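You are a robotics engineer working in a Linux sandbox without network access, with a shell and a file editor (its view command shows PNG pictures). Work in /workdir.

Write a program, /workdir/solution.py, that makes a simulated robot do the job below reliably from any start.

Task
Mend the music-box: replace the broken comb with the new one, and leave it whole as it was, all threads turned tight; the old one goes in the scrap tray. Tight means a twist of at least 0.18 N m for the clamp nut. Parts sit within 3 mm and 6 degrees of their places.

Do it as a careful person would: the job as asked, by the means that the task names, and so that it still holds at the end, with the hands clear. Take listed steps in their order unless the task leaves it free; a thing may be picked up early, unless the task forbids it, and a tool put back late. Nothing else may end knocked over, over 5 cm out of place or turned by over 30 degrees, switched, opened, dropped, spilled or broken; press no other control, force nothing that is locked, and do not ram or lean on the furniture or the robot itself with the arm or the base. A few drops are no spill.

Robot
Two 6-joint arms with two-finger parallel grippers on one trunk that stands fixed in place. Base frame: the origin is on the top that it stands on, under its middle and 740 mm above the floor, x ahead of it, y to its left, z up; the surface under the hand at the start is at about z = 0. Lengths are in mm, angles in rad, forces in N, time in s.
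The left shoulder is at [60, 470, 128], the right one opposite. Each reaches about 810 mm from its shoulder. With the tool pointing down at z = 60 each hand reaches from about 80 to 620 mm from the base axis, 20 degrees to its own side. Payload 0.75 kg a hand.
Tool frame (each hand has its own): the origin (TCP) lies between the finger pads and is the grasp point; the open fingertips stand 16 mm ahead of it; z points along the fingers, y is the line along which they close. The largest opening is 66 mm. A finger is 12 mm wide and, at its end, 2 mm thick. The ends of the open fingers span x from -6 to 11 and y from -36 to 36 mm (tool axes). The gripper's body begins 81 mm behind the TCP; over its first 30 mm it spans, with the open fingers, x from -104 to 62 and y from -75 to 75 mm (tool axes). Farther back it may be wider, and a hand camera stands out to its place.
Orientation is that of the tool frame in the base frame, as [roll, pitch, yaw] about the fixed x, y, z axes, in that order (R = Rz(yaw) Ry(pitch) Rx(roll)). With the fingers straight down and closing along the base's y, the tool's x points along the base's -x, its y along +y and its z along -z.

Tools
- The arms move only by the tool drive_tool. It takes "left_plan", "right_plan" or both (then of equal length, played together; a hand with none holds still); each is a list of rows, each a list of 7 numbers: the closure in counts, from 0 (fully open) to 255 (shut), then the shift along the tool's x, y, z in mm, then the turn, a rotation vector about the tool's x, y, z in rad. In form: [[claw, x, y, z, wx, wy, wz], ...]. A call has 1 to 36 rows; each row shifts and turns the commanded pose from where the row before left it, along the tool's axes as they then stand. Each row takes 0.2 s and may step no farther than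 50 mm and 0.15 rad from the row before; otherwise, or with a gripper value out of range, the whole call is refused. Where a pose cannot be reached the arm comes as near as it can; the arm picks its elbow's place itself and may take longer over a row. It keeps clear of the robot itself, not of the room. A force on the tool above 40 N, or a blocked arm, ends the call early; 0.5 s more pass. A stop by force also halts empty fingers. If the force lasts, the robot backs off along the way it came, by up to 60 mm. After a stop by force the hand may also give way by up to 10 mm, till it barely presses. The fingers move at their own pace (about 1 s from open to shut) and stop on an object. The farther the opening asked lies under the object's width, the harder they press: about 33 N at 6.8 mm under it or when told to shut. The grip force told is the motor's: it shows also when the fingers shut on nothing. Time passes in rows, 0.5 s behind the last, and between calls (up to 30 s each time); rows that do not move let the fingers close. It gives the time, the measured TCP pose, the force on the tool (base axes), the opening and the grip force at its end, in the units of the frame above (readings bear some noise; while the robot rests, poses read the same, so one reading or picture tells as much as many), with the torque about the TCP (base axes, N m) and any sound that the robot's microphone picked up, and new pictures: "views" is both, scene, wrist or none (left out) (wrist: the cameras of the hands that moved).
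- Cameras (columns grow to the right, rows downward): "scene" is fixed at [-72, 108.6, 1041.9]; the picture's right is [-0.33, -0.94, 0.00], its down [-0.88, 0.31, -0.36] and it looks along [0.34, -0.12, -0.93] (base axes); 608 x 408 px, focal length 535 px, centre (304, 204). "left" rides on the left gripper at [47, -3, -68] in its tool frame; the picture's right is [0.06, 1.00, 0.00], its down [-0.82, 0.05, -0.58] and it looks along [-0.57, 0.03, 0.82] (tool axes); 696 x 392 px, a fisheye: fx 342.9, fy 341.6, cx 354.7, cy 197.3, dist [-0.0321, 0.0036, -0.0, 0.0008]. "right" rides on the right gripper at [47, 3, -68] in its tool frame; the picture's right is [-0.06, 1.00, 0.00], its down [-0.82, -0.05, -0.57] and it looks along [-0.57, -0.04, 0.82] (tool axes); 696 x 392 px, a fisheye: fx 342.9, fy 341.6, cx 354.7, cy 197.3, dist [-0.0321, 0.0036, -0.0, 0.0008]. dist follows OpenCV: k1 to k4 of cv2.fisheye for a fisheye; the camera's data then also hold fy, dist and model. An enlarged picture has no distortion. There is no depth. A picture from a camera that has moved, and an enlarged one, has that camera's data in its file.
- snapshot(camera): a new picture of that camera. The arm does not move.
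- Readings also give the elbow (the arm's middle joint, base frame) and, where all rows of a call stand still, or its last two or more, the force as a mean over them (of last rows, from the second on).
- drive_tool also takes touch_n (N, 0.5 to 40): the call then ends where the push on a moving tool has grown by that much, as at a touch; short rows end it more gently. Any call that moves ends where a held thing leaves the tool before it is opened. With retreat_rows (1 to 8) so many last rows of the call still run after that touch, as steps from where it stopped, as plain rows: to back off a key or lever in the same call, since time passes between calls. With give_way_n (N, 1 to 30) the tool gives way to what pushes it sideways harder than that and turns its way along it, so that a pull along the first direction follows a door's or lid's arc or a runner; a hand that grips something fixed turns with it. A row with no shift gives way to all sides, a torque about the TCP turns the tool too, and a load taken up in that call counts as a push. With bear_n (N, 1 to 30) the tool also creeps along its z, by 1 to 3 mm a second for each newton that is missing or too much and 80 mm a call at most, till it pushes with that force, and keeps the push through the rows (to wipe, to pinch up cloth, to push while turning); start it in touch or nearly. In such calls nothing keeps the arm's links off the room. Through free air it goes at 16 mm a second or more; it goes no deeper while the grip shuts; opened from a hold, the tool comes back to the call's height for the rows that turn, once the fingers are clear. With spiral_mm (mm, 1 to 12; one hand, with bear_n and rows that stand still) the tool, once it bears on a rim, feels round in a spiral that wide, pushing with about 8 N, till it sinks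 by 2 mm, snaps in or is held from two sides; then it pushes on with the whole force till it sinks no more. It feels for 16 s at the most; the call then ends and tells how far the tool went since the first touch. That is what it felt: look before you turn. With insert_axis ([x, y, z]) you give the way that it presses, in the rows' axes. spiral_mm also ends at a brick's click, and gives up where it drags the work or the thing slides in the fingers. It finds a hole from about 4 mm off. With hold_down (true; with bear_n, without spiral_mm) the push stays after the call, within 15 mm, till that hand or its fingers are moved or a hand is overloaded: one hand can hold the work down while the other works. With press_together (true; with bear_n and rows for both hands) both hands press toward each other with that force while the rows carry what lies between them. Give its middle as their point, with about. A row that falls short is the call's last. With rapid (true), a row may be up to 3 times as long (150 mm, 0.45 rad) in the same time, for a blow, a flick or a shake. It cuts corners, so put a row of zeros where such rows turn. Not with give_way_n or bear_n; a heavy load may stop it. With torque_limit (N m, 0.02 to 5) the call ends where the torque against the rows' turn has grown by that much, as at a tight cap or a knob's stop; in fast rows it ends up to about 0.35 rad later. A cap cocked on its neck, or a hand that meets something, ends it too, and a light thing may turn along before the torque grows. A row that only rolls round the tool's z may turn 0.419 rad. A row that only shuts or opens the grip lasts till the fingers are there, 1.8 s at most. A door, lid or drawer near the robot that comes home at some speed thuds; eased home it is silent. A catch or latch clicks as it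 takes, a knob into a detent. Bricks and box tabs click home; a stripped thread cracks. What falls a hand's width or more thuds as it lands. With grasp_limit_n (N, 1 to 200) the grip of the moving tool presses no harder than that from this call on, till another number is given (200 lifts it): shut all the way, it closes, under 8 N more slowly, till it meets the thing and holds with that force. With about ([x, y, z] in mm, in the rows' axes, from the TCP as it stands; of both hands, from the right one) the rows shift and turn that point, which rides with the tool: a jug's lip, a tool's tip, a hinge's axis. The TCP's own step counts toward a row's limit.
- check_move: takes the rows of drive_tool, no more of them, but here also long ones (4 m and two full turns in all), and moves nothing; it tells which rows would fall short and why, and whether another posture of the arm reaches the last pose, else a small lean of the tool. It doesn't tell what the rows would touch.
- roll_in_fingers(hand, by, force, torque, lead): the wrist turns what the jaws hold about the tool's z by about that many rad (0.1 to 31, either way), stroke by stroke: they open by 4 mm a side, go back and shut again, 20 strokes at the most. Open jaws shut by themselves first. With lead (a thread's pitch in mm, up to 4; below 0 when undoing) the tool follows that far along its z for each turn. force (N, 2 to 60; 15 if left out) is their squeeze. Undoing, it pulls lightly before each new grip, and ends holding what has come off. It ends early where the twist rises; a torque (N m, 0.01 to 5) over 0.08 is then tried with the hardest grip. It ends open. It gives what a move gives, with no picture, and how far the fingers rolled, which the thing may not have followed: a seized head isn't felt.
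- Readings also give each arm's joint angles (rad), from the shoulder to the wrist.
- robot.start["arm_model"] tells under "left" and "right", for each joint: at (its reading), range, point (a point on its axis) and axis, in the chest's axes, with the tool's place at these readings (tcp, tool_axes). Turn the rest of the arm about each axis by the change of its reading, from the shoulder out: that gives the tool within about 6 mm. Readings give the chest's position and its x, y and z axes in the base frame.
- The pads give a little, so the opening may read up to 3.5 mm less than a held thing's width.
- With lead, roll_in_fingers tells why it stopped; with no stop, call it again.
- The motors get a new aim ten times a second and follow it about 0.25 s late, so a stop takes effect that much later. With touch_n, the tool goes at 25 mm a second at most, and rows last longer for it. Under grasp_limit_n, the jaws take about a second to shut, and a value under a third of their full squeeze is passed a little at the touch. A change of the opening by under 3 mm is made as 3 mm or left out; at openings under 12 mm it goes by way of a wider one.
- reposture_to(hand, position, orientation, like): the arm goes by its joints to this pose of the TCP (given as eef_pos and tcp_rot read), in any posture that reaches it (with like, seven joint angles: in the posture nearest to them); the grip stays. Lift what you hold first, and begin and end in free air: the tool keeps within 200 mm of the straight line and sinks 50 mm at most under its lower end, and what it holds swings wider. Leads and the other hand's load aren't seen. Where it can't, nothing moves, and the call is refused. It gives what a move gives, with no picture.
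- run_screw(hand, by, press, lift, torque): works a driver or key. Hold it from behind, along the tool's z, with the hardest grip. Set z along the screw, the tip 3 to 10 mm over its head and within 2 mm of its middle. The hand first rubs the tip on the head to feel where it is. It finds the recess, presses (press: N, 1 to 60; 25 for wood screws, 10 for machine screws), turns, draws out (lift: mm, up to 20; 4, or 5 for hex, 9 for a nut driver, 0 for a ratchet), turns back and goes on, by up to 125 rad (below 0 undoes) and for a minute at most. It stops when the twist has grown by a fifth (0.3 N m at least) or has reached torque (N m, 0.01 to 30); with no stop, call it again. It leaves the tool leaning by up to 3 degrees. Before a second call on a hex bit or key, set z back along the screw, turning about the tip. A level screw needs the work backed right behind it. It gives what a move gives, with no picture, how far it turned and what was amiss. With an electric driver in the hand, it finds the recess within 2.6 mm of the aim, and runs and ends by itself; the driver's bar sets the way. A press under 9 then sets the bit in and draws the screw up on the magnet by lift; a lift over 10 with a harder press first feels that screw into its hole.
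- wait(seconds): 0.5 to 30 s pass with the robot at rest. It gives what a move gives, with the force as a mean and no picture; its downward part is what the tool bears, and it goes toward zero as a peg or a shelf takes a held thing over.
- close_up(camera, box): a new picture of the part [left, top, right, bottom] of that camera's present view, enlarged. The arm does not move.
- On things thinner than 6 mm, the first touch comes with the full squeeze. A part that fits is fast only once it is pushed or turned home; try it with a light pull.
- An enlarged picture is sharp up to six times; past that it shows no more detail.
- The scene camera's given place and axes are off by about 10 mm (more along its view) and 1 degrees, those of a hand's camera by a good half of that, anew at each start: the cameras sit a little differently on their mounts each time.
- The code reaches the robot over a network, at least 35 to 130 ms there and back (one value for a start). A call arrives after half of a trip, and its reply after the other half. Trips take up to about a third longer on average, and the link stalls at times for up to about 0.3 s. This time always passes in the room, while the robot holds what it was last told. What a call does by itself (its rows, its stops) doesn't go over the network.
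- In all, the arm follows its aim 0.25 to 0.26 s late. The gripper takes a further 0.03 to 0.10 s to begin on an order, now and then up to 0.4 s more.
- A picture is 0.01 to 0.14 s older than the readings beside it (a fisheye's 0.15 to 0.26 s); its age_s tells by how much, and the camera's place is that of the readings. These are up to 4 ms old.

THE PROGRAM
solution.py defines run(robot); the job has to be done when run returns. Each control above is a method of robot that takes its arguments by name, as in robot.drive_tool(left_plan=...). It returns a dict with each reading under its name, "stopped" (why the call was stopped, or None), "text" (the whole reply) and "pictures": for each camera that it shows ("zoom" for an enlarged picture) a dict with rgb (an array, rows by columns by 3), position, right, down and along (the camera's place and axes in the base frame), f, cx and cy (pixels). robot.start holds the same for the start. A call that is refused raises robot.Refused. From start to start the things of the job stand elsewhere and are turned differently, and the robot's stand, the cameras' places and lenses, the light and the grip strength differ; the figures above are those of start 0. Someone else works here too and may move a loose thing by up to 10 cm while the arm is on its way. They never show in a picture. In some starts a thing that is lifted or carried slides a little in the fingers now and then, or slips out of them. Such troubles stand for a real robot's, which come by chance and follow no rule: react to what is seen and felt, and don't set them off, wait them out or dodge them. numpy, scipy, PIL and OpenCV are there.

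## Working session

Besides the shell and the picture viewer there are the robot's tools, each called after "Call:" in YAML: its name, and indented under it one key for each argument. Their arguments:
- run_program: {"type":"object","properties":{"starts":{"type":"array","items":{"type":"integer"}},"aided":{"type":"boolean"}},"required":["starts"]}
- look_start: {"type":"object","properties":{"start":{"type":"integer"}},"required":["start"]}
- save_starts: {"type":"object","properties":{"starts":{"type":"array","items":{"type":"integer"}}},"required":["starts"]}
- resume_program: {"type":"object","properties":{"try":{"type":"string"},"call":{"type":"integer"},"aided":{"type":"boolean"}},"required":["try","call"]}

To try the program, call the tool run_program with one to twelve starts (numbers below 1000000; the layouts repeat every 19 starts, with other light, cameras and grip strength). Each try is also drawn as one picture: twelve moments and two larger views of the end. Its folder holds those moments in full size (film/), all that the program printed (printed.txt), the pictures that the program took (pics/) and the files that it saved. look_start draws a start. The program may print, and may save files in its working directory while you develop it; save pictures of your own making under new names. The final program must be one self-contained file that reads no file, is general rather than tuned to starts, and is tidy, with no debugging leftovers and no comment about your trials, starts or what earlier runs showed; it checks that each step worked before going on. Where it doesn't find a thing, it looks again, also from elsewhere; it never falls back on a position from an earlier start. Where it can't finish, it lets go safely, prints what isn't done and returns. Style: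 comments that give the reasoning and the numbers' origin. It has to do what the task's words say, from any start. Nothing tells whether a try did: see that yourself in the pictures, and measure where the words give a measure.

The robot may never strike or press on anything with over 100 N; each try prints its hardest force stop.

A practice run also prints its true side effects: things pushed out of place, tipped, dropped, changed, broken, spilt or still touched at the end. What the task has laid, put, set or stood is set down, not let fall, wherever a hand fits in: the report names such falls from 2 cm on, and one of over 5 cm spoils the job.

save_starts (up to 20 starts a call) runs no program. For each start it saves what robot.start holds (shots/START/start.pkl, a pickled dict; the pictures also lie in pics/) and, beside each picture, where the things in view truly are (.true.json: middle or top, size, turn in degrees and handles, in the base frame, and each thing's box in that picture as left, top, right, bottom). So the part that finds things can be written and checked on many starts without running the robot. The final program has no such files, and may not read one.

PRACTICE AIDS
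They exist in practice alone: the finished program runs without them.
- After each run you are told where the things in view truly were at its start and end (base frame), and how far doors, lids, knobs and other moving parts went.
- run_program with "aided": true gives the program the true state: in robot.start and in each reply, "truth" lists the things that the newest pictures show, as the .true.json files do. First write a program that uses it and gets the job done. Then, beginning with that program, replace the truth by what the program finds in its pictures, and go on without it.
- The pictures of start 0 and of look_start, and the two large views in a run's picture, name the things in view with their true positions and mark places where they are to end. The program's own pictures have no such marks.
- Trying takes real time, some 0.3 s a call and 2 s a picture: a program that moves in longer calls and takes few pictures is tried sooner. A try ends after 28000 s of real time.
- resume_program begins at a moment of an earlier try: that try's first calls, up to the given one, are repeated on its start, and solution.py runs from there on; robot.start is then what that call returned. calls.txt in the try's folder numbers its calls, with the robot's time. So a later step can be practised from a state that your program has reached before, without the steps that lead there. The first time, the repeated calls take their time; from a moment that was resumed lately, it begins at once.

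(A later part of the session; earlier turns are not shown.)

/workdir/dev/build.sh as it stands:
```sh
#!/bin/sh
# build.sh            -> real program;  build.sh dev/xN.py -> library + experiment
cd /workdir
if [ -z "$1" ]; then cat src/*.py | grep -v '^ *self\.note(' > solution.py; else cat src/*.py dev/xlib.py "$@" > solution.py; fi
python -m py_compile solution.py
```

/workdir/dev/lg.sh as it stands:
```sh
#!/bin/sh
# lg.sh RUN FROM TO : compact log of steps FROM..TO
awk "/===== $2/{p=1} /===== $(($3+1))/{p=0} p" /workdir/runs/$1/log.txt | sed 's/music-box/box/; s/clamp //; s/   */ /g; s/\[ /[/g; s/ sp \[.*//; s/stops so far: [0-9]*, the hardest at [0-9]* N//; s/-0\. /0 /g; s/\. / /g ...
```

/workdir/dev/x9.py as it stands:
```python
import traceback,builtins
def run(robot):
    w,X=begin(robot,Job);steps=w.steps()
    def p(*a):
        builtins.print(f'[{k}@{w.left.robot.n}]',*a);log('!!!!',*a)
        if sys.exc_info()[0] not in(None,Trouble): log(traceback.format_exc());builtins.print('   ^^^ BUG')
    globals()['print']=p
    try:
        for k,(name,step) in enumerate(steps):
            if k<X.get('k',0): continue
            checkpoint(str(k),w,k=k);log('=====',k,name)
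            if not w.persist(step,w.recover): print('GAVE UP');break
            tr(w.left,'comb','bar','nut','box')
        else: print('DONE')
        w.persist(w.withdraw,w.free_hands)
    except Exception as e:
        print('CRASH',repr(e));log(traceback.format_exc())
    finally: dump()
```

Call:
run_program:
  starts: [41,52,53]

```text
start 41: the program ran to its end; ended at 889 s after 583 calls; force stops 0; side effects: none; picture: runs/046_start41/film.png
truly, at the start (base frame, mm): musical box middle [234.0, -164.0, 40.0], turned -76.0 degrees; new comb middle [270.0, -414.0, 5.0], turned 144.0 degrees; clamp bar middle [200.0, -173.0, 56.0], turned -76.0 degrees; clamp nut middle [189.0, -132.0, 67.0], turned -76.0 degrees; clamp nut middle [210.0, -214.0, 67.0], turned -76.0 degrees; broken comb middle [220.0, -168.0, 47.0], turned -76.0 degrees; scrap tray inside top [210.0, 210.0, 4.0], turned -58.0 degrees; leaflet middle [495.0, -81.0, 133.0], turned -88.0 degrees; scrap tray middle [210.0, 210.0, 13.0], turned -58.0 degrees
truly, at the end (base frame, mm): musical box middle [234.0, -164.0, 40.0], turned -76.0 degrees; new comb middle [220.0, -168.0, 47.0], turned -76.0 degrees; clamp bar middle [200.0, -173.0, 56.0], turned -76.0 degrees; clamp nut middle [189.0, -133.0, 67.0], turned -80.0 degrees; clamp nut middle [210.0, -214.0, 67.0], turned -100.0 degrees; broken comb middle [210.0, 201.0, 9.0], turned 122.0 degrees; scrap tray inside top [210.0, 210.0, 4.0], turned -58.0 degrees; scrap tray middle [210.0, 210.0, 13.0], turned -58.0 degrees; leaflet middle [495.0, -81.0, 133.0], turned -88.0 degrees
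Trouble: the broken comb does not show between the fingers.
The music-box is mended.

start 52: the program ran to its end; ended at 1133 s after 663 calls; force stops 0; side effects: none; picture: runs/046_start52/film.png
truly, at the start (base frame, mm): musical box middle [215.0, -108.0, 40.0], turned -67.0 degrees; new comb middle [297.0, -424.0, 5.0], turned 10.0 degrees; clamp bar middle [182.0, -122.0, 56.0], turned -67.0 degrees; clamp nut middle [166.0, -83.0, 67.0], turned -67.0 degrees; clamp nut middle [198.0, -161.0, 67.0], turned -67.0 degrees; broken comb middle [201.0, -114.0, 47.0], turned -67.0 degrees; scrap tray inside top [222.0, 241.0, 4.0], turned -83.0 degrees; scrap tray middle [222.0, 241.0, 13.0], turned -83.0 degrees
truly, at the end (base frame, mm): musical box middle [213.0, -109.0, 40.0], turned -66.0 degrees; new comb middle [199.0, -114.0, 47.0], turned -66.0 degrees; clamp bar middle [181.0, -123.0, 56.0], turned -67.0 degrees; clamp nut middle [163.0, -85.0, 67.0], turned -87.0 degrees; clamp nut middle [197.0, -162.0, 67.0], turned -130.0 degrees; broken comb middle [229.0, 233.0, 9.0], turned -81.0 degrees; scrap tray inside top [222.0, 241.0, 4.0], turned -83.0 degrees; scrap tray middle [222.0, 241.0, 13.0], turned -83.0 degrees; leaflet middle [522.0, -82.0, 133.0], turned -88.0 degrees
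Trouble: the clamp bar does not go onto the studs.
Trouble: the fingers have come off the left nut.
The music-box is mended.

start 53: the program ran to its end; ended at 1205 s after 767 calls; force stops 0; side effects: none; picture: runs/046_start53/film.png
truly, at the start (base frame, mm): musical box middle [225.0, -81.0, 40.0], turned -131.0 degrees; new comb middle [259.0, -342.0, 5.0], turned 16.0 degrees; clamp bar middle [198.0, -58.0, 56.0], turned -131.0 degrees; clamp nut middle [225.0, -26.0, 67.0], turned -131.0 degrees; clamp nut middle [170.0, -90.0, 67.0], turned -131.0 degrees; broken comb middle [214.0, -72.0, 47.0], turned -131.0 degrees; scrap tray inside top [374.0, 297.0, 4.0], turned -77.0 degrees; leaflet middle [570.0, -115.0, 133.0], turned -87.0 degrees; scrap tray middle [374.0, 297.0, 13.0], turned -77.0 degrees
truly, at the end (base frame, mm): musical box middle [223.0, -84.0, 40.0], turned -130.0 degrees; new comb middle [213.0, -74.0, 47.0], turned -130.0 degrees; clamp bar middle [196.0, -60.0, 56.0], turned -130.0 degrees; clamp nut middle [223.0, -28.0, 67.0], turned 145.0 degrees; clamp nut middle [169.0, -93.0, 67.0], turned 168.0 degrees; broken comb middle [385.0, 288.0, 9.0], turned -78.0 degrees; scrap tray inside top [374.0, 297.0, 4.0], turned -77.0 degrees; scrap tray middle [374.0, 297.0, 13.0], turned -77.0 degrees; leaflet middle [570.0, -115.0, 133.0], turned -87.0 degrees
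Trouble: the new comb does not go onto the studs.
The music-box is mended.
```

```bash
cd /workdir
cp -r src dev/src_v4; cat runs/046_start52/printed.txt; head -c 600 runs/046_start52/calls.txt; grep -n "bear_n\|spiral" runs/046_start5[23]/calls.txt | cut -c1-200 | head -20; grep -h "side effects" -r runs/045*/ 2>/dev/null | head
```

```text
Trouble: the clamp bar does not go onto the studs.
Trouble: the fingers have come off the left nut.
The music-box is mended.
1 1.4 s drive_tool
2 2.9 s drive_tool
3 4.0 s wait
4 4.1 s snapshot
5 5.4 s drive_tool
6 6.5 s wait
7 6.7 s snapshot
8 8.2 s drive_tool
9 9.4 s wait
10 9.5 s snapshot
11 10.7 s drive_tool
12 11.9 s wait
13 12.0 s snapshot
14 12.2 s snapshot
15 17.4 s drive_tool
16 18.5 s wait
17 18.7 s snapshot
18 22.8 s drive_tool
19 23.0 s snapshot
20 26.5 s drive_tool
21 27.7 s wait
22 27.8 s snapshot
23 30.5 s drive_tool
24 30.7 s snapshot
25 35.4 s drive_tool
26 36.6 s wait
27 36.7 s snapshot
28 38.1 s drive_tool
29 43.0 s drive_tool
30 44.2 s wait
31 44.3 s snapshot
32 46.0 s drive_tool
33 47.1 s wait
34
```

View /workdir/runs/046_start52/film.png

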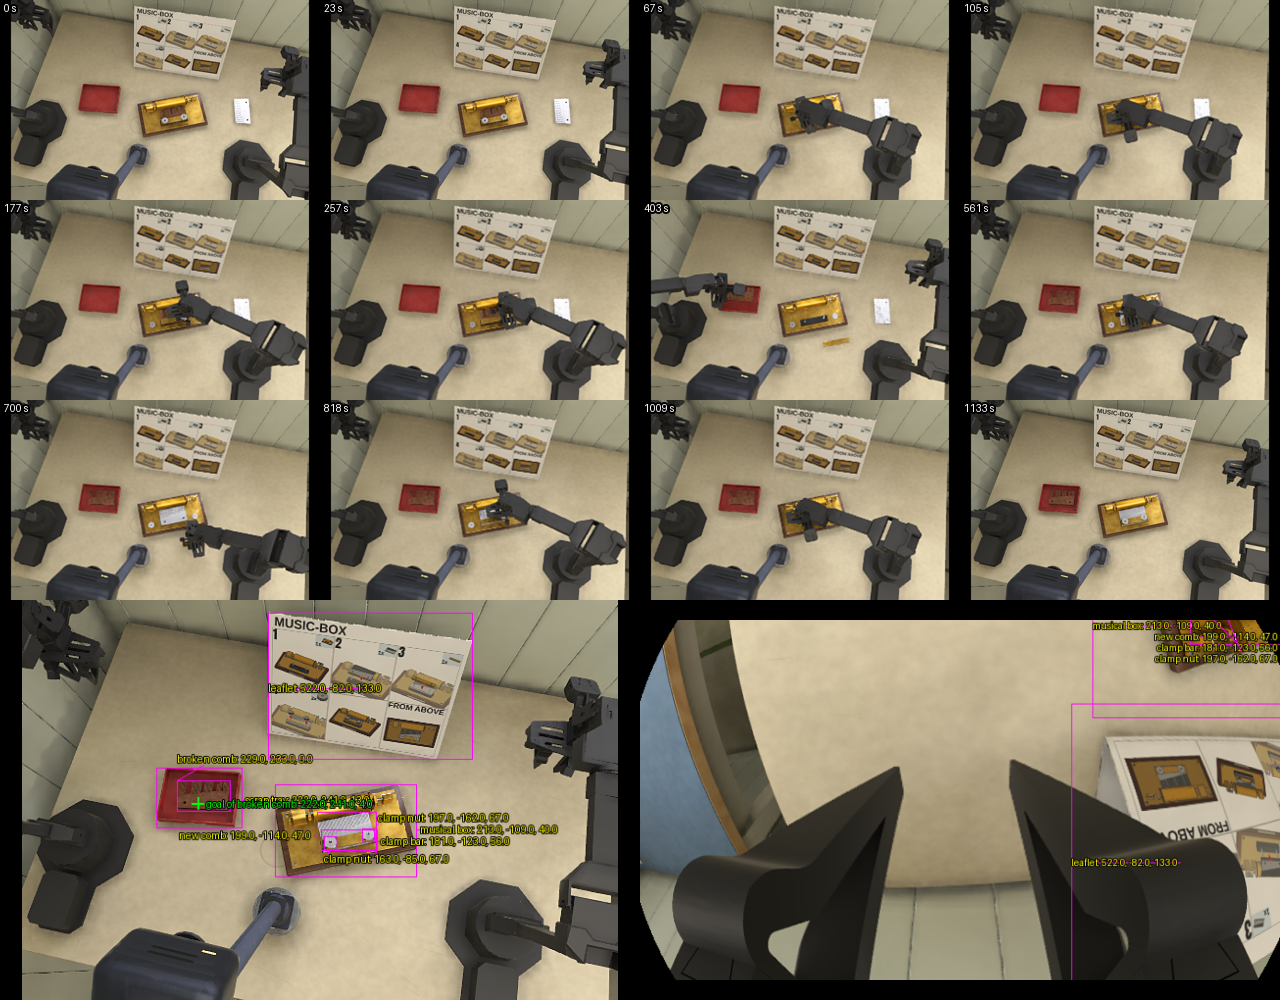

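```bash
cd /workdir && sh dev/build.sh dev/x9.py
```

```text
(no output)
```

Call:
run_program:
  starts: [41,52,53]
  aided: true

```text
start 41: the program ran to its end; ended at 982 s after 647 calls; force stops 0; side effects: none; picture: runs/047_start41/film.png
truly, at the start (base frame, mm): musical box middle [234.0, -164.0, 40.0], turned -76.0 degrees; new comb middle [270.0, -414.0, 5.0], turned 144.0 degrees; clamp bar middle [200.0, -173.0, 56.0], turned -76.0 degrees; clamp nut middle [189.0, -132.0, 67.0], turned -76.0 degrees; clamp nut middle [210.0, -214.0, 67.0], turned -76.0 degrees; broken comb middle [220.0, -168.0, 47.0], turned -76.0 degrees; scrap tray inside top [210.0, 210.0, 4.0], turned -58.0 degrees; leaflet middle [495.0, -81.0, 133.0], turned -88.0 degrees; scrap tray middle [210.0, 210.0, 13.0], turned -58.0 degrees
truly, at the end (base frame, mm): musical box middle [234.0, -165.0, 40.0], turned -75.0 degrees; new comb middle [219.0, -170.0, 47.0], turned -75.0 degrees; clamp bar middle [199.0, -174.0, 56.0], turned -75.0 degrees; clamp nut middle [188.0, -134.0, 67.0], turned -94.0 degrees; clamp nut middle [209.0, -215.0, 67.0], turned -87.0 degrees; broken comb middle [213.0, 198.0, 9.0], turned 122.0 degrees; scrap tray inside top [210.0, 210.0, 4.0], turned -58.0 degrees; scrap tray middle [210.0, 210.0, 13.0], turned -58.0 degrees; leaflet middle [495.0, -81.0, 133.0], turned -88.0 degrees
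[4@238] Trouble: the jaws shut to 0.0 mm on the broken comb.
[4@269] Trouble: the jaws shut to 25.8 mm on the broken comb.
[8@644] DONE

start 52: the program ran to its end; ended at 1002 s after 618 calls; force stops 0; side effects: none; picture: runs/047_start52/film.png
truly, at the start (base frame, mm): musical box middle [215.0, -108.0, 40.0], turned -67.0 degrees; new comb middle [297.0, -424.0, 5.0], turned 10.0 degrees; clamp bar middle [182.0, -122.0, 56.0], turned -67.0 degrees; clamp nut middle [166.0, -83.0, 67.0], turned -67.0 degrees; clamp nut middle [198.0, -161.0, 67.0], turned -67.0 degrees; broken comb middle [201.0, -114.0, 47.0], turned -67.0 degrees; scrap tray inside top [222.0, 241.0, 4.0], turned -83.0 degrees; scrap tray middle [222.0, 241.0, 13.0], turned -83.0 degrees
truly, at the end (base frame, mm): musical box middle [214.0, -109.0, 40.0], turned -67.0 degrees; new comb middle [200.0, -114.0, 47.0], turned -68.0 degrees; clamp bar middle [181.0, -122.0, 56.0], turned -68.0 degrees; clamp nut middle [164.0, -84.0, 67.0], turned -86.0 degrees; clamp nut middle [197.0, -161.0, 67.0], turned -116.0 degrees; broken comb middle [229.0, 235.0, 9.0], turned -81.0 degrees; scrap tray inside top [221.0, 241.0, 4.0], turned -82.0 degrees; scrap tray middle [221.0, 241.0, 13.0], turned -82.0 degrees; leaflet middle [522.0, -82.0, 133.0], turned -88.0 degrees
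[8@594] Trouble: the fingers have come off the left nut.
[8@615] DONE

start 53: the program ran to its end; ended at 1358 s after 910 calls; force stops 0; side effects: none; picture: runs/047_start53/film.png
truly, at the start (base frame, mm): musical box middle [225.0, -81.0, 40.0], turned -131.0 degrees; new comb middle [259.0, -342.0, 5.0], turned 16.0 degrees; clamp bar middle [198.0, -58.0, 56.0], turned -131.0 degrees; clamp nut middle [225.0, -26.0, 67.0], turned -131.0 degrees; clamp nut middle [170.0, -90.0, 67.0], turned -131.0 degrees; broken comb middle [214.0, -72.0, 47.0], turned -131.0 degrees; scrap tray inside top [374.0, 297.0, 4.0], turned -77.0 degrees; leaflet middle [570.0, -115.0, 133.0], turned -87.0 degrees; scrap tray middle [374.0, 297.0, 13.0], turned -77.0 degrees
truly, at the end (base frame, mm): musical box middle [224.0, -85.0, 40.0], turned -129.0 degrees; new comb middle [213.0, -75.0, 47.0], turned -129.0 degrees; clamp bar middle [197.0, -63.0, 56.0], turned -130.0 degrees; clamp nut middle [223.0, -30.0, 67.0], turned 117.0 degrees; clamp nut middle [170.0, -95.0, 67.0], turned -55.0 degrees; broken comb middle [384.0, 289.0, 9.0], turned -78.0 degrees; scrap tray inside top [374.0, 297.0, 4.0], turned -77.0 degrees; scrap tray middle [374.0, 297.0, 13.0], turned -77.0 degrees; leaflet middle [570.0, -115.0, 133.0], turned -87.0 degrees
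[4@243] Trouble: the jaws shut to 25.9 mm on the broken comb.
[7@562] Trouble: the right nut does not catch on its thread.
[7@596] Trouble: the right nut has slipped out of the right hand.
[8@907] DONE
```

```bash
cd /workdir && sh dev/lg.sh 047_start41 4 4 | head -75 | cut -c1-140; echo ......; sh dev/lg.sh 047_start52 8 8 | grep -B22 -A6 '!!!!' | head -40 | cut -c1-140
```

```text
===== 4 put the broken comb in the scrap tray
 #30 t=338 see r box 0.89 n=546 d [0.1 -5.1 1 0.5 0.3 1.6] tcp [-121 -42.4 205.1]
 #30 t=338 part r broken comb 0.83 n=75 [0 -0.1 -0.1 0.1 -0.2 0 ]
 #31 t=341 see r box 0.83 n=438 d [-0.1 1.2 -0.9 -0.1 -0.2 -1.1] tcp [-69.9 -33.7 107.7]
 #31 t=341 part r broken comb 0.81 n=74 [0 -0.3 0.3 0.4 0 -0.2]
 #32 t=345 see r box 0.81 n=347 d [-0.3 0.6 -0.1 0 -0.1 -0.4] tcp [-68.4 -34.7 73.3]
 #32 t=345 part r broken comb 0.73 n=64 [-0.1 -0.3 0.1 -0.5 -0.2 -0.2]
 #33 t=349 see r box 0.81 n=338 d [0 0 0 0 0.1 0 ] tcp [-69.4 -36.2 74 ]
 #33 t=349 part r broken comb 0.78 n=66 [0 -0.3 0.1 0.1 0 -0.2]
 #34 t=352 see r box 0.77 n=212 d [-0.1 0.4 -0.2 0.1 -0.2 -0.2] tcp [-67.6 -35.5 61 ]
 #34 t=352 part r broken comb 0.80 n=53 [0 -0.2 -0.1 0.6 0.2 -0.2]
 nestle broken comb [4.89 0.51 -1.85 0.07 -0.22 0.31] F [0 -0.4 4.2] T [-0.35 0.05 0 ] z 61.0
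 #35 t=356 see r box 0.70 n=191 d [0.4 0.1 0.4 -0.3 0 0.2] tcp [-61.5 -35.3 60.3]
 #35 t=356 part r broken comb 0.76 n=51 [0 -0.2 0.6 -1 0.3 -0.3]
 nestle broken comb [-1.28 0.6 -1.39 -0.07 0.48 -0.39] F [4.8 12 -2.9] T [-0.32 0.09 0.04] z 60.3
 #36 t=359 see r box 0.75 n=209 d [-0.3 -0.2 -0.4 0 0.2 -0.1] tcp [-61.7 -34.7 60.7]
 #36 t=359 part r broken comb 0.81 n=55 [0 -0.2 0.7 -1 0.2 -0.4]
 nestle broken comb [-1.07 1.05 -1.76 -0.08 0.01 -0.12] F [-2.4 -8.5 -0.1] T [0.31 -0.01 -0.02] z 60.7
 #37 t=361 see r box 0.72 n=200 d [0 0 0.4 0 0 0 ] tcp [-63.3 -34.7 58.5]
 #37 t=361 part r broken comb 0.79 n=49 [0 -0.3 0.5 -0.6 0.4 -0.4]
 nestle broken comb [0.45 1.17 0.52 -0.02 0.11 -0.09] F [-2.4 -5.7 2.4] T [-0.31 0.13 0 ] z 58.5
!!!! Trouble: the jaws shut to 0.0 mm on the broken comb.
 #38 t=375 see r box 0.89 n=557 d [0.1 -4.2 -0.1 0.5 0.1 1.7] tcp [-118.7 -40.2 208.6]
 #38 t=375 part r broken comb 0.81 n=74 [0 -0.2 0.5 1.1 0.1 -0.1]
 #39 t=378 see r box 0.83 n=432 d [0.1 2 0 -0.3 0 -1.2] tcp [-72 -34.2 104.6]
 #39 t=378 part r broken comb 0.80 n=71 [0 -0.3 0.7 0.5 0.2 -0.2]
 #40 t=382 see r box 0.73 n=322 d [0 0.6 -0.1 0 0 -0.4] tcp [-67.5 -35.8 75 ]
 #40 t=382 part r broken comb 0.74 n=64 [0 -0.3 0.7 -0.4 0.2 -0.3]
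 #41 t=385 see r box 0.73 n=198 d [-0.1 0.2 -0.1 0 -0.2 0 ] tcp [-67.4 -34.7 61.9]
 #41 t=385 part r broken comb 0.78 n=52 [0 -0.3 0.5 -0.1 0.3 -0.3]
 nestle broken comb [4.7 1.33 -2.67 -0.32 -0.06 0.04] F [-0.3 1.5 4.9] T [-0.25 0.22 -0.07] z 61.9
 #42 t=389 see r box 0.71 n=207 d [0 0.1 0.1 -0.2 0.1 0 ] tcp [-62.4 -33.8 60.3]
 #42 t=389 part r broken comb 0.78 n=52 [-0.1 -0.3 0.4 -0.8 0.1 -0.2]
 nestle broken comb [-0.33 2.29 -1.31 0.2 0.01 0.29] F [4.4 10.1 -2.5] T [-0.3 0.02 0.04] z 60.3
 #43 t=391 see r box 0.72 n=202 d [-0.1 0.3 0.3 0 0.1 -0.1] tcp [-61.9 -34.5 60.1]
 #43 t=391 part r broken comb 0.80 n=53 [-0.1 -0.4 0.5 -0.3 0.5 -0.3]
 nestle broken comb [-0.9 1.56 -1.16 -0.14 0.35 -0.18] F [4.5 10.8 -2 ] T [-0.21 0.15 -0.04] z 60.1
 #44 t=393 see r box 0.72 n=200 d [0.1 -0.2 -0.3 0 0 0.1] tcp [-62.2 -34.8 59.8]
 #44 t=393 part r broken comb 0.80 n=52 [-0.1 -0.4 0.6 -0.6 0.3 -0.2]
 nestle broken comb [-0.63 1.29 -0.83 -0.14 0.27 -0.05] F [-2.7 -7.6 0.3] T [0.21 0 -0.04] z 59.8
 #45 t=396 see r box 0.71 n=196 d [-0.2 -0.1 0 -0.1 -0.2 -0.1] tcp [-62.7 -34.7 58.2]
 #45 t=396 part r broken comb 0.81 n=51 [-0.1 -0.3 0.5 -0.8 0.2 -0.2]
 nestle broken comb [-0.13 1.43 0.76 0.23 -0.36 -0.07] F [-2.4 -8.6 0 ] T [0.31 -0.15 0.01] z 58.2
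!!!! Trouble: the jaws shut to 25.8 mm on the broken comb.
 #46 t=409 see r box 0.87 n=540 d [-0.1 -3.8 0.1 0.5 0.3 1.6] tcp [-118.9 -42.4 206.9]
 #46 t=409 part r broken comb 0.82 n=74 [0 -0.5 0.3 1 0.1 0 ]
 #47 t=412 see r box 0.79 n=402 d [0.3 1.8 -0.3 -0.3 -0.2 -1.1] tcp [-70.6 -32.1 108.2]
 #47 t=412 part r broken comb 0.78 n=72 [-0.1 -0.5 0.9 0.3 0.3 0 ]
 #48 t=416 see r box 0.77 n=324 d [0.2 0.4 0 0 0.2 -0.5] tcp [-68.7 -36.9 74.3]
 #48 t=416 part r broken comb 0.71 n=62 [-0.1 -0.5 0.7 0.7 0.4 -0.1]
 #49 t=419 see r box 0.71 n=202 d [0.1 0 0.2 -0.3 -0.1 0.1] tcp [-67.6 -35.3 61.3]
 #49 t=419 part r broken comb 0.80 n=53 [-0.1 -0.6 0.4 -0.5 0.3 0 ]
 nestle broken comb [4.87 1.24 -2.08 0.01 -0.22 0.4 ] F [0.3 1.4 5.4] T [-0.25 0.22 -0.05] z 61.3
 #50 t=423 see r box 0.74 n=206 d [-0.1 0.4 0.3 0.2 -0.1 0 ] tcp [-62.1 -35.2 59.9]
 #50 t=423 part r broken comb 0.75 n=50 [-0.1 -0.5 0.5 -0.2 0.5 0 ]
 nestle broken comb [-0.69 1.33 -0.94 0.01 0.2 0.07] F [3.7 11.1 -2.8] T [-0.3 0.14 -0.05] z 59.9
 #51 t=425 see r box 0.73 n=200 d [-0.1 -0.1 -0.1 -0.1 0.1 0 ] tcp [-62.2 -34.8 59.7]
 #51 t=425 part r broken comb 0.82 n=53 [-0.1 -0.6 0.5 -0.3 0.4 0 ]
 nestle broken comb [-0.64 1.76 -0.72 -0.17 0.33 0.09] F [-0.1 0 3.4] T [-0.32 0.18 -0.02] z 59.7
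 #52 t=428 see r box 0.77 n=199 d [0.2 -0.2 -0.1 0.2 -0.1 0 ] tcp [-62.3 -35 58.7]
 #52 t=428 part r broken comb 0.81 n=52 [-0.1 -0.6 0.6 -1.2 0 0 ]
 nestle broken comb [-0.47 1.6 0.26 -0.5 -0.21 -0.24] F [-2 -6.9 0.5] T [0.37 -0.04 -0.03] z 58.7
 #53 t=431 held r broken comb 0.68 n=60 [0.9 -0.1 0.3 -1.3 -0.3 -0.7] gap 24.5
 #54 t=434 held r broken comb 0.73 n=66 [0.9 -0.1 0.4 -1.2 -0.4 -0.7] gap 24.5
 #55 t=438 held r broken comb 0.86 n=75 [0.9 0.2 0.4 0.4 -0.5 -0.6] gap 24.5
 [305 drive_tool] stopped in row 10 (right hand): TOUCH; CP now lies on the row's line, as far along as the tool got
 [306 drive_tool] stopped in row 3 (right hand): TOUCH; CP now lies on the row's line, as far along as the tool got
 [307 drive_tool] stopped in row 28 (right hand): TOUCH; CP now lies on the row's line, as far along as the tool got
 set down broken comb [2.1] F [-1.5 -4.8 -2.4] T [0.17 -0.12 0 ] z 18.7
 #56 t=461 see r broken comb 0.87 n=101 d [0.5 -0.1 -1.6 0 -1.1 0.1] tcp [-70.6 -15.9 41.6]
 #57 t=473 see l broken comb 0.73 n=102 d [-23.8 1 -0.8 1.3 -0.7 -1.7] tcp [38.5 -22.1 148.1]
 #58 t=476 see l broken comb 0.86 n=107 d [2.9 3.3 -0.2 -0.3 0.8 -0.2] tcp [70.8 -18.5 63.3]
 #59 t=480 see l broken comb 0.85 n=92 d [-0.1 0.1 -0.7 0.3 0.1 0 ] tcp [69.4 -20 30.2]
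 #60 t=482 see l broken comb 0.73 n=56 d [0.4 0.3 0.5 -0.4 -0.2 -0.3] tcp [67.6 -22.3 19.8]
 nestle broken comb [4.98 1.33 -2.58 -0.44 -0.15 0.38] F [-0.1 -1.7 3.6] T [0.28 0.04 -0.05] z 19.8
......
 pull box [0.] F [1 3 -5.2] T [0.06 -0.05 0.03] z 86.7
 pull box [0.] F [-0.3 -1.2 -11.4] T [0.4 -0.16 0.07] z 86.7
 pull box [0.3] F [-0.1 -2.4 -14.7] T [0.41 -0.19 0.1 ] z 87.0
 regrip left nut [0.11 0.43 -0.69] F [-0.9 -3.1 -0.7] T [0.24 0.01 -0.02] z 87.0
 stroke left nut [-4.59 5.03 23.4 ] F [-0.5 0.9 0.1] T [-0.41 0.21 -0.02] z 86.3
 regrip left nut [-0.09 0.13 -0.72] F [-0.8 -4.8 -0.8] T [0.12 0.06 -0.07] z 86.3
 stroke left nut [-4.6 4.3 23.7] F [-0.2 -0.6 -0.2] T [-0.39 0.2 0.01] z 85.7
 regrip left nut [-0.69 0.43 -0.85] F [0.3 1.2 1.1] T [0.08 0.06 -0.01] z 85.7
 stroke left nut [-4.59 3.57 24.3 ] F [-0.4 2.6 3.6] T [-0.48 0.22 -0.02] z 85.0
 regrip left nut [-1.19 -0.07 -0.48] F [-0.3 0.5 2.3] T [-0.01 0.09 -0.06] z 84.6
 stroke left nut [-4.61 2.84 23.7 ] F [0.3 -0.7 -0.5] T [-0.41 0.26 -0.02] z 83.6
 regrip left nut [-0.49 -0.37 -0.01] F [-1.7 -5.7 0.4] T [0.27 -0.11 0.09] z 83.4
 stroke left nut [-4.59 2.11 23.7 ] F [-0.5 3.3 1.8] T [-0.47 0.24 0 ] z 82.5
 regrip left nut [-0.49 0.03 0.35] F [-0.6 -2.7 0.3] T [0.1 -0.1 0.05] z 82.3
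 stroke left nut [-4.6 1.37 24 ] F [-0.4 0.5 4.7] T [-0.39 0.27 -0.05] z 81.5
 regrip left nut [-0.29 -0.87 0.62] F [1 3.7 1.9] T [-0.04 0.06 -0.02] z 81.3
 stroke left nut [-4.6 0.64 24.3 ] F [-0.1 -2.3 -0.6] T [-0.34 0.32 -0.05] z 80.2
 regrip left nut [-0.09 -0.87 0.89] F [-0.1 3.4 1.3] T [0.11 -0.11 0.05] z 80.3
 stroke left nut [-4.57 -0.09 23.7 ] F [-1.1 -2 -0.4] T [0.23 0.02 0.22] z 79.6
 regrip left nut [-0.29 0.13 1.06] F [0.2 1 0.4] T [-0.18 0.03 -0.03] z 79.4
 [594 drive_tool] stopped in row 9 (right hand): the held thing left the tool; CP is now the measured one
 stroke left nut [-1.16 -0.27 0 ] F [-0.8 -0.1 0.4] T [0.05 0.02 -0.03] z 78.5
!!!! Trouble: the fingers have come off the left nut.
 #116 t=974 see r box 0.78 n=414 d [0.5 0.5 0 0.2 0 0 ] tcp [-43.6 -33.6 110.6]
 #116 t=974 part r left nut 0.63 n=75 [-0.2 0 0.4 0 0 0 ]
 #117 t=978 see r box 0.75 n=394 d [0 0.4 -0.1 -0.1 -0.1 -0.1] tcp [-42.1 -35.6 101.7]
 #117 t=978 part r left nut 0.64 n=77 [-0.2 0.2 -0.2 0 0 0 ]
 #118 t=982 see r box 0.73 n=365 d [-0.1 0 0 -0.1 0.1 0 ] tcp [-44.3 -35.6 95.3]
 #118 t=982 part r left nut 0.64 n=77 [-0.2 0.3 -0.2 0 0 0 ]
 #119 t=987 see r box 0.74 n=374 d [0.1 -0.1 -0.1 -0.1 0 0 ] tcp [-43 -35.1 96.8]
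 #119 t=987 part r left nut 0.64 n=76 [-0.2 0.3 0 0 0 0 ]
 down left nut [-0.5 0.88 -0.16 -0.29 -0.02 -0.22] F [0.7 2.9 5.4] T [-0.27 0.05 -0.03] z 80.7
 [612 drive_tool] stopped in row 4 (right hand): the torque grew by the amount asked; CP is now the measured one
 stroke left nut [-0.11 -0.02 23.7 ] F [0.5 1.4 0.5] T [-0.25 -0.04 -0.21] z 79.6
!!!! DONE
```

```bash
cd /workdir && sh dev/lg.sh 047_start53 7 7 | grep -v "pull\|stroke\|regrip" | head -120 | cut -c1-130
```

```text
===== 7 tighten the right nut
 #92 t=655 see r box 0.87 n=517 d [-7.9 6.2 -0.4 0.8 0.3 3.1] tcp [86.7 -28.1 198.5]
 #92 t=655 part r right nut 0.89 n=117 [53.8 -1.3 -33.8 0 0 0 ]
 #93 t=658 see r box 0.74 n=239 d [0.2 0.1 1.8 -0.7 0.2 0.8] tcp [96.7 -38.4 95.1]
 #93 t=658 part r right nut 0.82 n=105 [53.7 -1.1 -33.8 0 0 0 ]
 #94 t=663 see r box 0.70 n=173 d [0.2 -0.8 -0.3 0 -0.1 0.2] tcp [94.8 -38.4 59.8]
 #94 t=663 part r right nut 0.91 n=118 [53.8 -1 -33.7 0 0 0 ]
 down right nut [1.58 1.14 -1.04 -0.05 0.12 -0.51] F [0 1.2 4.2] T [-0.23 0.09 0.02] z 47.7
 #95 t=667 held r right nut 0.90 n=117 [1.8 0 -0.3 0.3 0.7 0 ] gap 23.8
 #96 t=671 held r right nut 0.89 n=116 [1.8 0 -0.4 0.2 0.8 0 ] gap 23.8
 #97 t=674 held r right nut 0.75 n=96 [1.7 0 -0.2 0.1 1 0 ] gap 23.8
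 #97 t=674 see r box 0.71 n=306 d [1.5 1.2 -1.6 0.5 0 -0.6] tcp [36.3 -35.3 115.4]
 holes right nut [-6.23 2.4 34.64] F [-3.4 -9.5 -1.7] T [0.21 -0.19 0 ] z 115.4
 #98 t=678 held r right nut 0.61 n=74 [1.7 0 -0.2 0.1 0.9 0 ] gap 23.8
 #98 t=678 see r box 0.75 n=288 d [-0.4 -0.2 0.2 0.2 -0.1 0.1] tcp [37.9 -38.6 97 ]
 holes right nut [-4.27 -0.87 16.36] F [0.5 0.6 2.9] T [-0.24 0.2 -0.02] z 97.0
 #99 t=682 held r right nut 0.73 n=91 [1.5 -0.1 0.1 -0.4 1 0 ] gap 23.8
 #99 t=682 see r box 0.76 n=266 d [0.2 0 0 0.1 -0.1 0 ] tcp [42 -37.7 92.6]
 holes right nut [0.16 -0.14 12.21] F [1.1 1.5 3.6] T [-0.19 0.09 0.05] z 92.6
 [461 drive_tool] stopped in row 7 (right hand): TOUCH; CP now lies on the row's line, as far along as the tool got
 #100 t=686 held r right nut 0.70 n=86 [2.2 -0.1 -0.2 0 0.8 0 ] gap 23.4
 #100 t=686 see r box 0.72 n=235 d [0 -0.3 0.1 0 -0.1 0.1] tcp [43 -38.2 87.7]
 touch right nut [1.06 0.03 7.09] F [-1.7 -2.7 -1.1] T [0.28 -0.07 -0.01] z 87.7
 #101 t=698 held r right nut 0.67 n=83 [2.3 -0.1 -0.2 0.1 0.6 0 ] gap 23.4
 #101 t=698 see r box 0.69 n=264 d [-0.3 0.2 0 0 -0.1 -0.1] tcp [45 -37.2 99.7]
 holes right nut [3.43 0.01 18.98] F [1.4 4.3 -3.5] T [-0.12 -0.07 -0.01] z 99.7
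 #102 t=702 held r right nut 0.60 n=72 [2.2 -0.1 -0.2 -0.2 0.6 0 ] gap 23.4
 #102 t=702 see r box 0.75 n=293 d [0.2 -0.2 0.1 -0.1 0.1 0 ] tcp [39.5 -38.5 100 ]
 holes right nut [-2.94 -1.67 19.24] F [0.1 2.1 2 ] T [-0.17 -0.04 0.04] z 100.0
 #103 t=706 held r right nut 0.64 n=78 [2.2 -0.1 -0.2 -0.4 0.4 0 ] gap 23.4
 #103 t=706 see r box 0.75 n=281 d [0.1 0 0 0.1 0 0 ] tcp [42.4 -37.1 96.9]
 holes right nut [0.26 -0.18 16.24] F [0.7 1.6 4.1] T [-0.26 -0.02 0.11] z 96.9
 #104 t=710 held r right nut 0.73 n=90 [2.1 -0.1 -0.1 -0.2 0.9 0 ] gap 23.4
 #104 t=710 see r box 0.73 n=272 d [0.1 0.1 0 0 0 0.1] tcp [41.6 -37.1 92.5]
 holes right nut [-0.52 0.03 11.87] F [1.1 0.5 3.7] T [-0.22 0.17 0.03] z 92.5
 [485 drive_tool] stopped in row 7 (right hand): TOUCH; CP now lies on the row's line, as far along as the tool got
 #105 t=714 held r right nut 0.71 n=87 [2.3 -0.1 -0.4 0 0.9 0 ] gap 23.4
 #105 t=714 see r box 0.70 n=261 d [-0.1 -0.1 0 0 -0.1 0 ] tcp [42.7 -36.6 88.2]
 touch right nut [0.68 2.02 7.31] F [-0.4 -2.7 -0.6] T [0.26 0.04 -0.04] z 88.2
 #106 t=726 held r right nut 0.66 n=79 [2.6 -0.1 -0.6 0 0.8 0 ] gap 23.4
 #106 t=726 see r box 0.73 n=281 d [-0.2 0.3 -0.1 0 0.1 -0.1] tcp [45 -36.4 100.4]
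 holes right nut [3.3 3.84 19.32] F [0.3 1.6 -5.9] T [0.21 -0.06 -0.06] z 100.4
 #107 t=730 held r right nut 0.61 n=72 [2.7 -0.1 -0.7 -0.3 0.6 0 ] gap 23.4
 #107 t=730 see r box 0.77 n=302 d [0.1 -0.2 -0.1 0 0 0.1] tcp [40.4 -39.8 101 ]
 holes right nut [-1.89 -0.17 19.72] F [0.4 3 2.6] T [-0.27 0.01 0.06] z 101.0
 #108 t=734 held r right nut 0.67 n=81 [2.5 -0.1 -0.5 -0.4 0.8 0 ] gap 23.4
 #108 t=734 see r box 0.74 n=258 d [0.3 -0.1 -0.2 0.1 0 0.1] tcp [42.2 -40.4 95.2]
 holes right nut [0.06 -0.73 14.2 ] F [-0.5 -0.6 3.2] T [-0.24 0.05 0.03] z 95.2
 [506 drive_tool] stopped in row 11 (right hand): TOUCH; CP now lies on the row's line, as far along as the tool got
 #109 t=738 held r right nut 0.71 n=87 [2.7 -0.1 -0.7 -0.3 0.6 0 ] gap 23.4
 #109 t=738 see r box 0.77 n=246 d [0.1 0.1 0.3 -0.1 0 0 ] tcp [43.4 -39.8 88.3]
 touch right nut [1.23 -1.13 7.06] F [0.3 -2.2 -0.6] T [0.28 0.02 -0.06] z 88.3
 #110 t=750 held r right nut 0.65 n=80 [1.9 0.1 0.7 0 1.2 0 ] gap 23.4
 #110 t=750 see r box 0.71 n=277 d [-0.4 0 -0.2 0 -0.1 -0.1] tcp [45.7 -39.3 100.8]
 holes right nut [4.1 -1 21.09] F [-0.6 1.7 -6.5] T [0.26 0 -0.04] z 100.8
 #111 t=754 held r right nut 0.68 n=84 [1.6 -0.1 1.4 -0.5 0.5 0 ] gap 23.4
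 #111 t=754 see r box 0.73 n=289 d [0.3 0.2 0.3 -0.1 0.1 0 ] tcp [39.2 -38.6 101 ]
 holes right nut [-3.18 -1.56 21.88] F [1.2 2.4 3.1] T [-0.22 0.16 0.01] z 101.0
 #112 t=758 held r right nut 0.79 n=100 [1.6 -0.1 1.2 0.1 1.1 0 ] gap 23.4
 #112 t=758 see r box 0.72 n=270 d [-0.2 -0.1 0 0.1 -0.1 0.1] tcp [42.4 -37.5 93.1]
 holes right nut [-0.03 0.32 13.8 ] F [0.9 0.9 4.2] T [-0.22 0.18 0 ] z 93.1
 [527 drive_tool] stopped in row 7 (right hand): TOUCH; CP now lies on the row's line, as far along as the tool got
 #113 t=762 held r right nut 0.74 n=94 [2 -0.1 0.6 -0.5 0.9 0 ] gap 23.4
 #113 t=762 see r box 0.68 n=241 d [-0.2 -0.3 0.1 0 -0.1 0.1] tcp [42.8 -37.4 88.5]
 touch right nut [0.81 0.82 8.58] F [-0.5 -2.8 -0.8] T [0.26 0.02 -0.04] z 88.5
 #114 t=764 held r right nut 0.71 n=93 [1.7 -0.1 1.3 0 0.7 0 ] gap 23.4
 #114 t=764 see r box 0.73 n=272 d [0.1 0.2 0 0.1 0 -0.1] tcp [44.3 -36.8 91.9]
 holes right nut [1.11 1.16 12.78] F [-1.5 -3.4 -4 ] T [0.29 0 -0.08] z 91.9
 #115 t=768 held r right nut 0.64 n=81 [1.1 -0.1 2.2 0 0.7 0 ] gap 23.4
 #115 t=768 see r box 0.75 n=285 d [0 -0.2 0 -0.1 0.2 0 ] tcp [40.6 -38 97 ]
 holes right nut [-3.04 -1.01 18.7 ] F [1.1 3.6 2.6] T [-0.25 0.09 0.01] z 97.0
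 #116 t=772 held r right nut 0.75 n=98 [1.4 -0.1 1.7 -0.3 0.6 0 ] gap 23.4
 #116 t=772 see r box 0.72 n=270 d [0 0 -0.2 0.1 -0.1 0 ] tcp [43.3 -37.7 93.3]
 holes right nut [0.04 -0.33 14.42] F [0.7 0.7 3.4] T [-0.21 0.18 -0.04] z 93.3
 [539 drive_tool] stopped in row 8 (right hand): TOUCH; CP now lies on the row's line, as far along as the tool got
 [540 drive_tool] stopped in row 4 (right hand): TOUCH; CP now lies on the row's line, as far along as the tool got
 [541 drive_tool] stopped in row 6 (right hand): TOUCH; CP now lies on the row's line, as far along as the tool got
 #117 t=779 held r right nut 0.71 n=91 [1.6 -0.1 1.3 -0.2 1 0 ] gap 23.4
 #117 t=779 see r box 0.71 n=238 d [0.1 0.3 0 -0.1 0 0.1] tcp [44.2 -37.6 88.4]
 touch right nut [2.2 0.06 9.24] F [-0.6 -0.6 0.5] T [0.2 -0.13 0 ] z 88.4
 #118 t=781 held r right nut 0.71 n=93 [1.6 -0.2 1.4 -0.4 0.7 0 ] gap 23.4
 #118 t=781 see r box 0.69 n=228 d [-0.1 -0.1 -0.1 0 -0.1 0 ] tcp [47.3 -36.2 89.7]
 holes right nut [6.91 1.51 10.6 ] F [-1 -0.1 -5.7] T [0.21 -0.18 -0.03] z 89.7
 #119 t=785 held r right nut 0.68 n=87 [1.9 0 0.9 -0.1 0.8 0 ] gap 23.4
 #119 t=785 see r box 0.76 n=300 d [0 0.1 0.1 -0.1 0.2 0 ] tcp [37.9 -39.5 99.6]
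 holes right nut [-3.47 -1.64 19.98] F [1.2 3.4 2.3] T [-0.23 0.15 0.02] z 99.6
 #120 t=789 held r right nut 0.73 n=94 [1.4 -0.1 1.6 -0.4 0.6 0 ] gap 23.4
 #120 t=789 see r box 0.74 n=275 d [-0.2 0 0.1 0 -0.1 0.1] tcp [40 -37.7 94.5]
 holes right nut [-0.82 -0.37 15.62] F [0.2 0.7 4.1] T [-0.24 0.2 -0.03] z 94.5
 #121 t=793 held r right nut 0.77 n=97 [1.8 -0.1 0.9 -0.4 1.2 0 ] gap 23.4
 #121 t=793 see r box 0.72 n=255 d [0.2 -0.1 -0.1 0.1 -0.1 -0.1] tcp [41.6 -36.5 89.2]
 holes right nut [0.81 1.5 9.67] F [1.5 -0.9 3 ] T [-0.2 0.16 -0.01] z 89.2
 #122 t=798 held r right nut 0.80 n=101 [2 -0.1 0.6 -0.4 1.2 0 ] gap 23.4
 #122 t=798 see r box 0.72 n=252 d [0.1 0 -0.1 0 0 0.1] tcp [40.8 -37.6 89.9]
 holes right nut [-0.06 0.49 9.95] F [-0.2 -1.6 0.6] T [0.24 -0.05 -0.02] z 89.9
 [559 drive_tool] stopped in row 6 (right hand): TOUCH; CP now lies on the row's line, as far along as the tool got
 #123 t=801 held r right nut 0.76 n=95 [1.9 -0.1 0.6 -0.1 1.4 0 ] gap 23.4
 #123 t=801 see r box 0.73 n=245 d [-0.1 0.1 -0.1 0 0 0 ] tcp [41.9 -37.3 88.5]
 touch right nut [-0.11 0.75 8.61] F [0.5 1.4 0.6] T [0.05 -0.09 0.04] z 88.5
!!!! Trouble: the right nut does not catch on its thread.
 [564 drive_tool] stopped in row 33 (right hand): TOUCH; CP now lies on the row's line, as far along as the tool got
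 set down right nut [0.61] F [4.9 4.6 0.7] T [-0.26 0.13 0.1 ] z 20.5
 #124 t=821 see r box 0.50 n=12 d [0.6 0.2 0.3 0 -0.1 -0.9] tcp [52.7 112.6 205.7]
 #124 fallen r right nut | 0.84 p0 [289 -215 -2.] h-132 t2 | 0.79 p0 [287 -211 10.] h-132 t9 | 0.54 p2 [289 -216 3.] h-132 t6
 #125 t=827 see r box 0.77 n=44 d [-2.1 -0.8 4.6 -0.1 -0.2 1.1] tcp [53.2 111 76.4]
 #125 fallen r right nut | 0.84 p0 [289 -213 7.] h-132 t3 | 0.83 p0 [290 -214 5.] h-132 t1 | 0.73 p0 [288 -212 9.] h-132 t5
 #126 t=832 see r right nut 0.83 n=106 d [0.5 -1.9 -3.9 -0.1 0 0 ] tcp [4.1 -2.4 87.6]
 #127 t=835 see r right nut 0.83 n=106 d [0.3 0 -0.6 0 0 0 ] tcp [-4.3 0.1 74.6]
 #128 t=839 see r right nut 0.77 n=96 d [0.5 -0.3 0.2 0 0 0 ] tcp [-1.3 0.7 35.5]
 #129 t=843 see r right nut 0.77 n=97 d [-0.2 0 0 0 0 0 ] tcp [0.2 1.3 35.6]
 down right nut [-1.24 0.76 -0.32 -0.36 -0.06 0.22] F [2.2 1.5 5.1] T [-0.24 0.12 0.07] z 20.8
 #130 t=847 held r right nut 0.83 n=106 [-0.7 0 0.1 -0.2 1.1 0 ] gap 23.8
 #131 t=851 held r right nut 0.75 n=105 [-0.6 0 0.1 -0.3 0.8 0 ] gap 23.8
 [596 drive_tool] stopped in row 6 (right hand): the held thing left the tool; CP is now the measured one
!!!! Trouble: the right nut has slipped out of the right hand.
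 #132 t=860 see r box 0.84 n=71 d [5.1 3.7 -1.3 -0.8 1 -1 ] tcp [54.4 100.7 198.5]
 #132 fallen r right nut | 0.77 p2 [257 -236 -4.] h-132 t1 | 0.73 p2 [256 -233 3.] h-132 t4 | 0.66 p0 [256 -234 -6.] h-132 t2
 #133 t=865 see r box 0.72 n=51 d [-0.1 -2.7 3.6 0.3 1 1.2] tcp [91.7 100.1 80.8]
 #133 fallen r right nut | 0.91 p2 [258 -235 3.] h-132 t1 | 0.91 p2 [258 -236 2.] h-132 t1 | 0.90 p2 [258 -235 4.] h-132 t2
 #134 t=873 see r right nut 0.76 n=135 d [0.6 -1.2 -3.1 0 0 0 ] tcp [0.3 -2.5 92.9]
```

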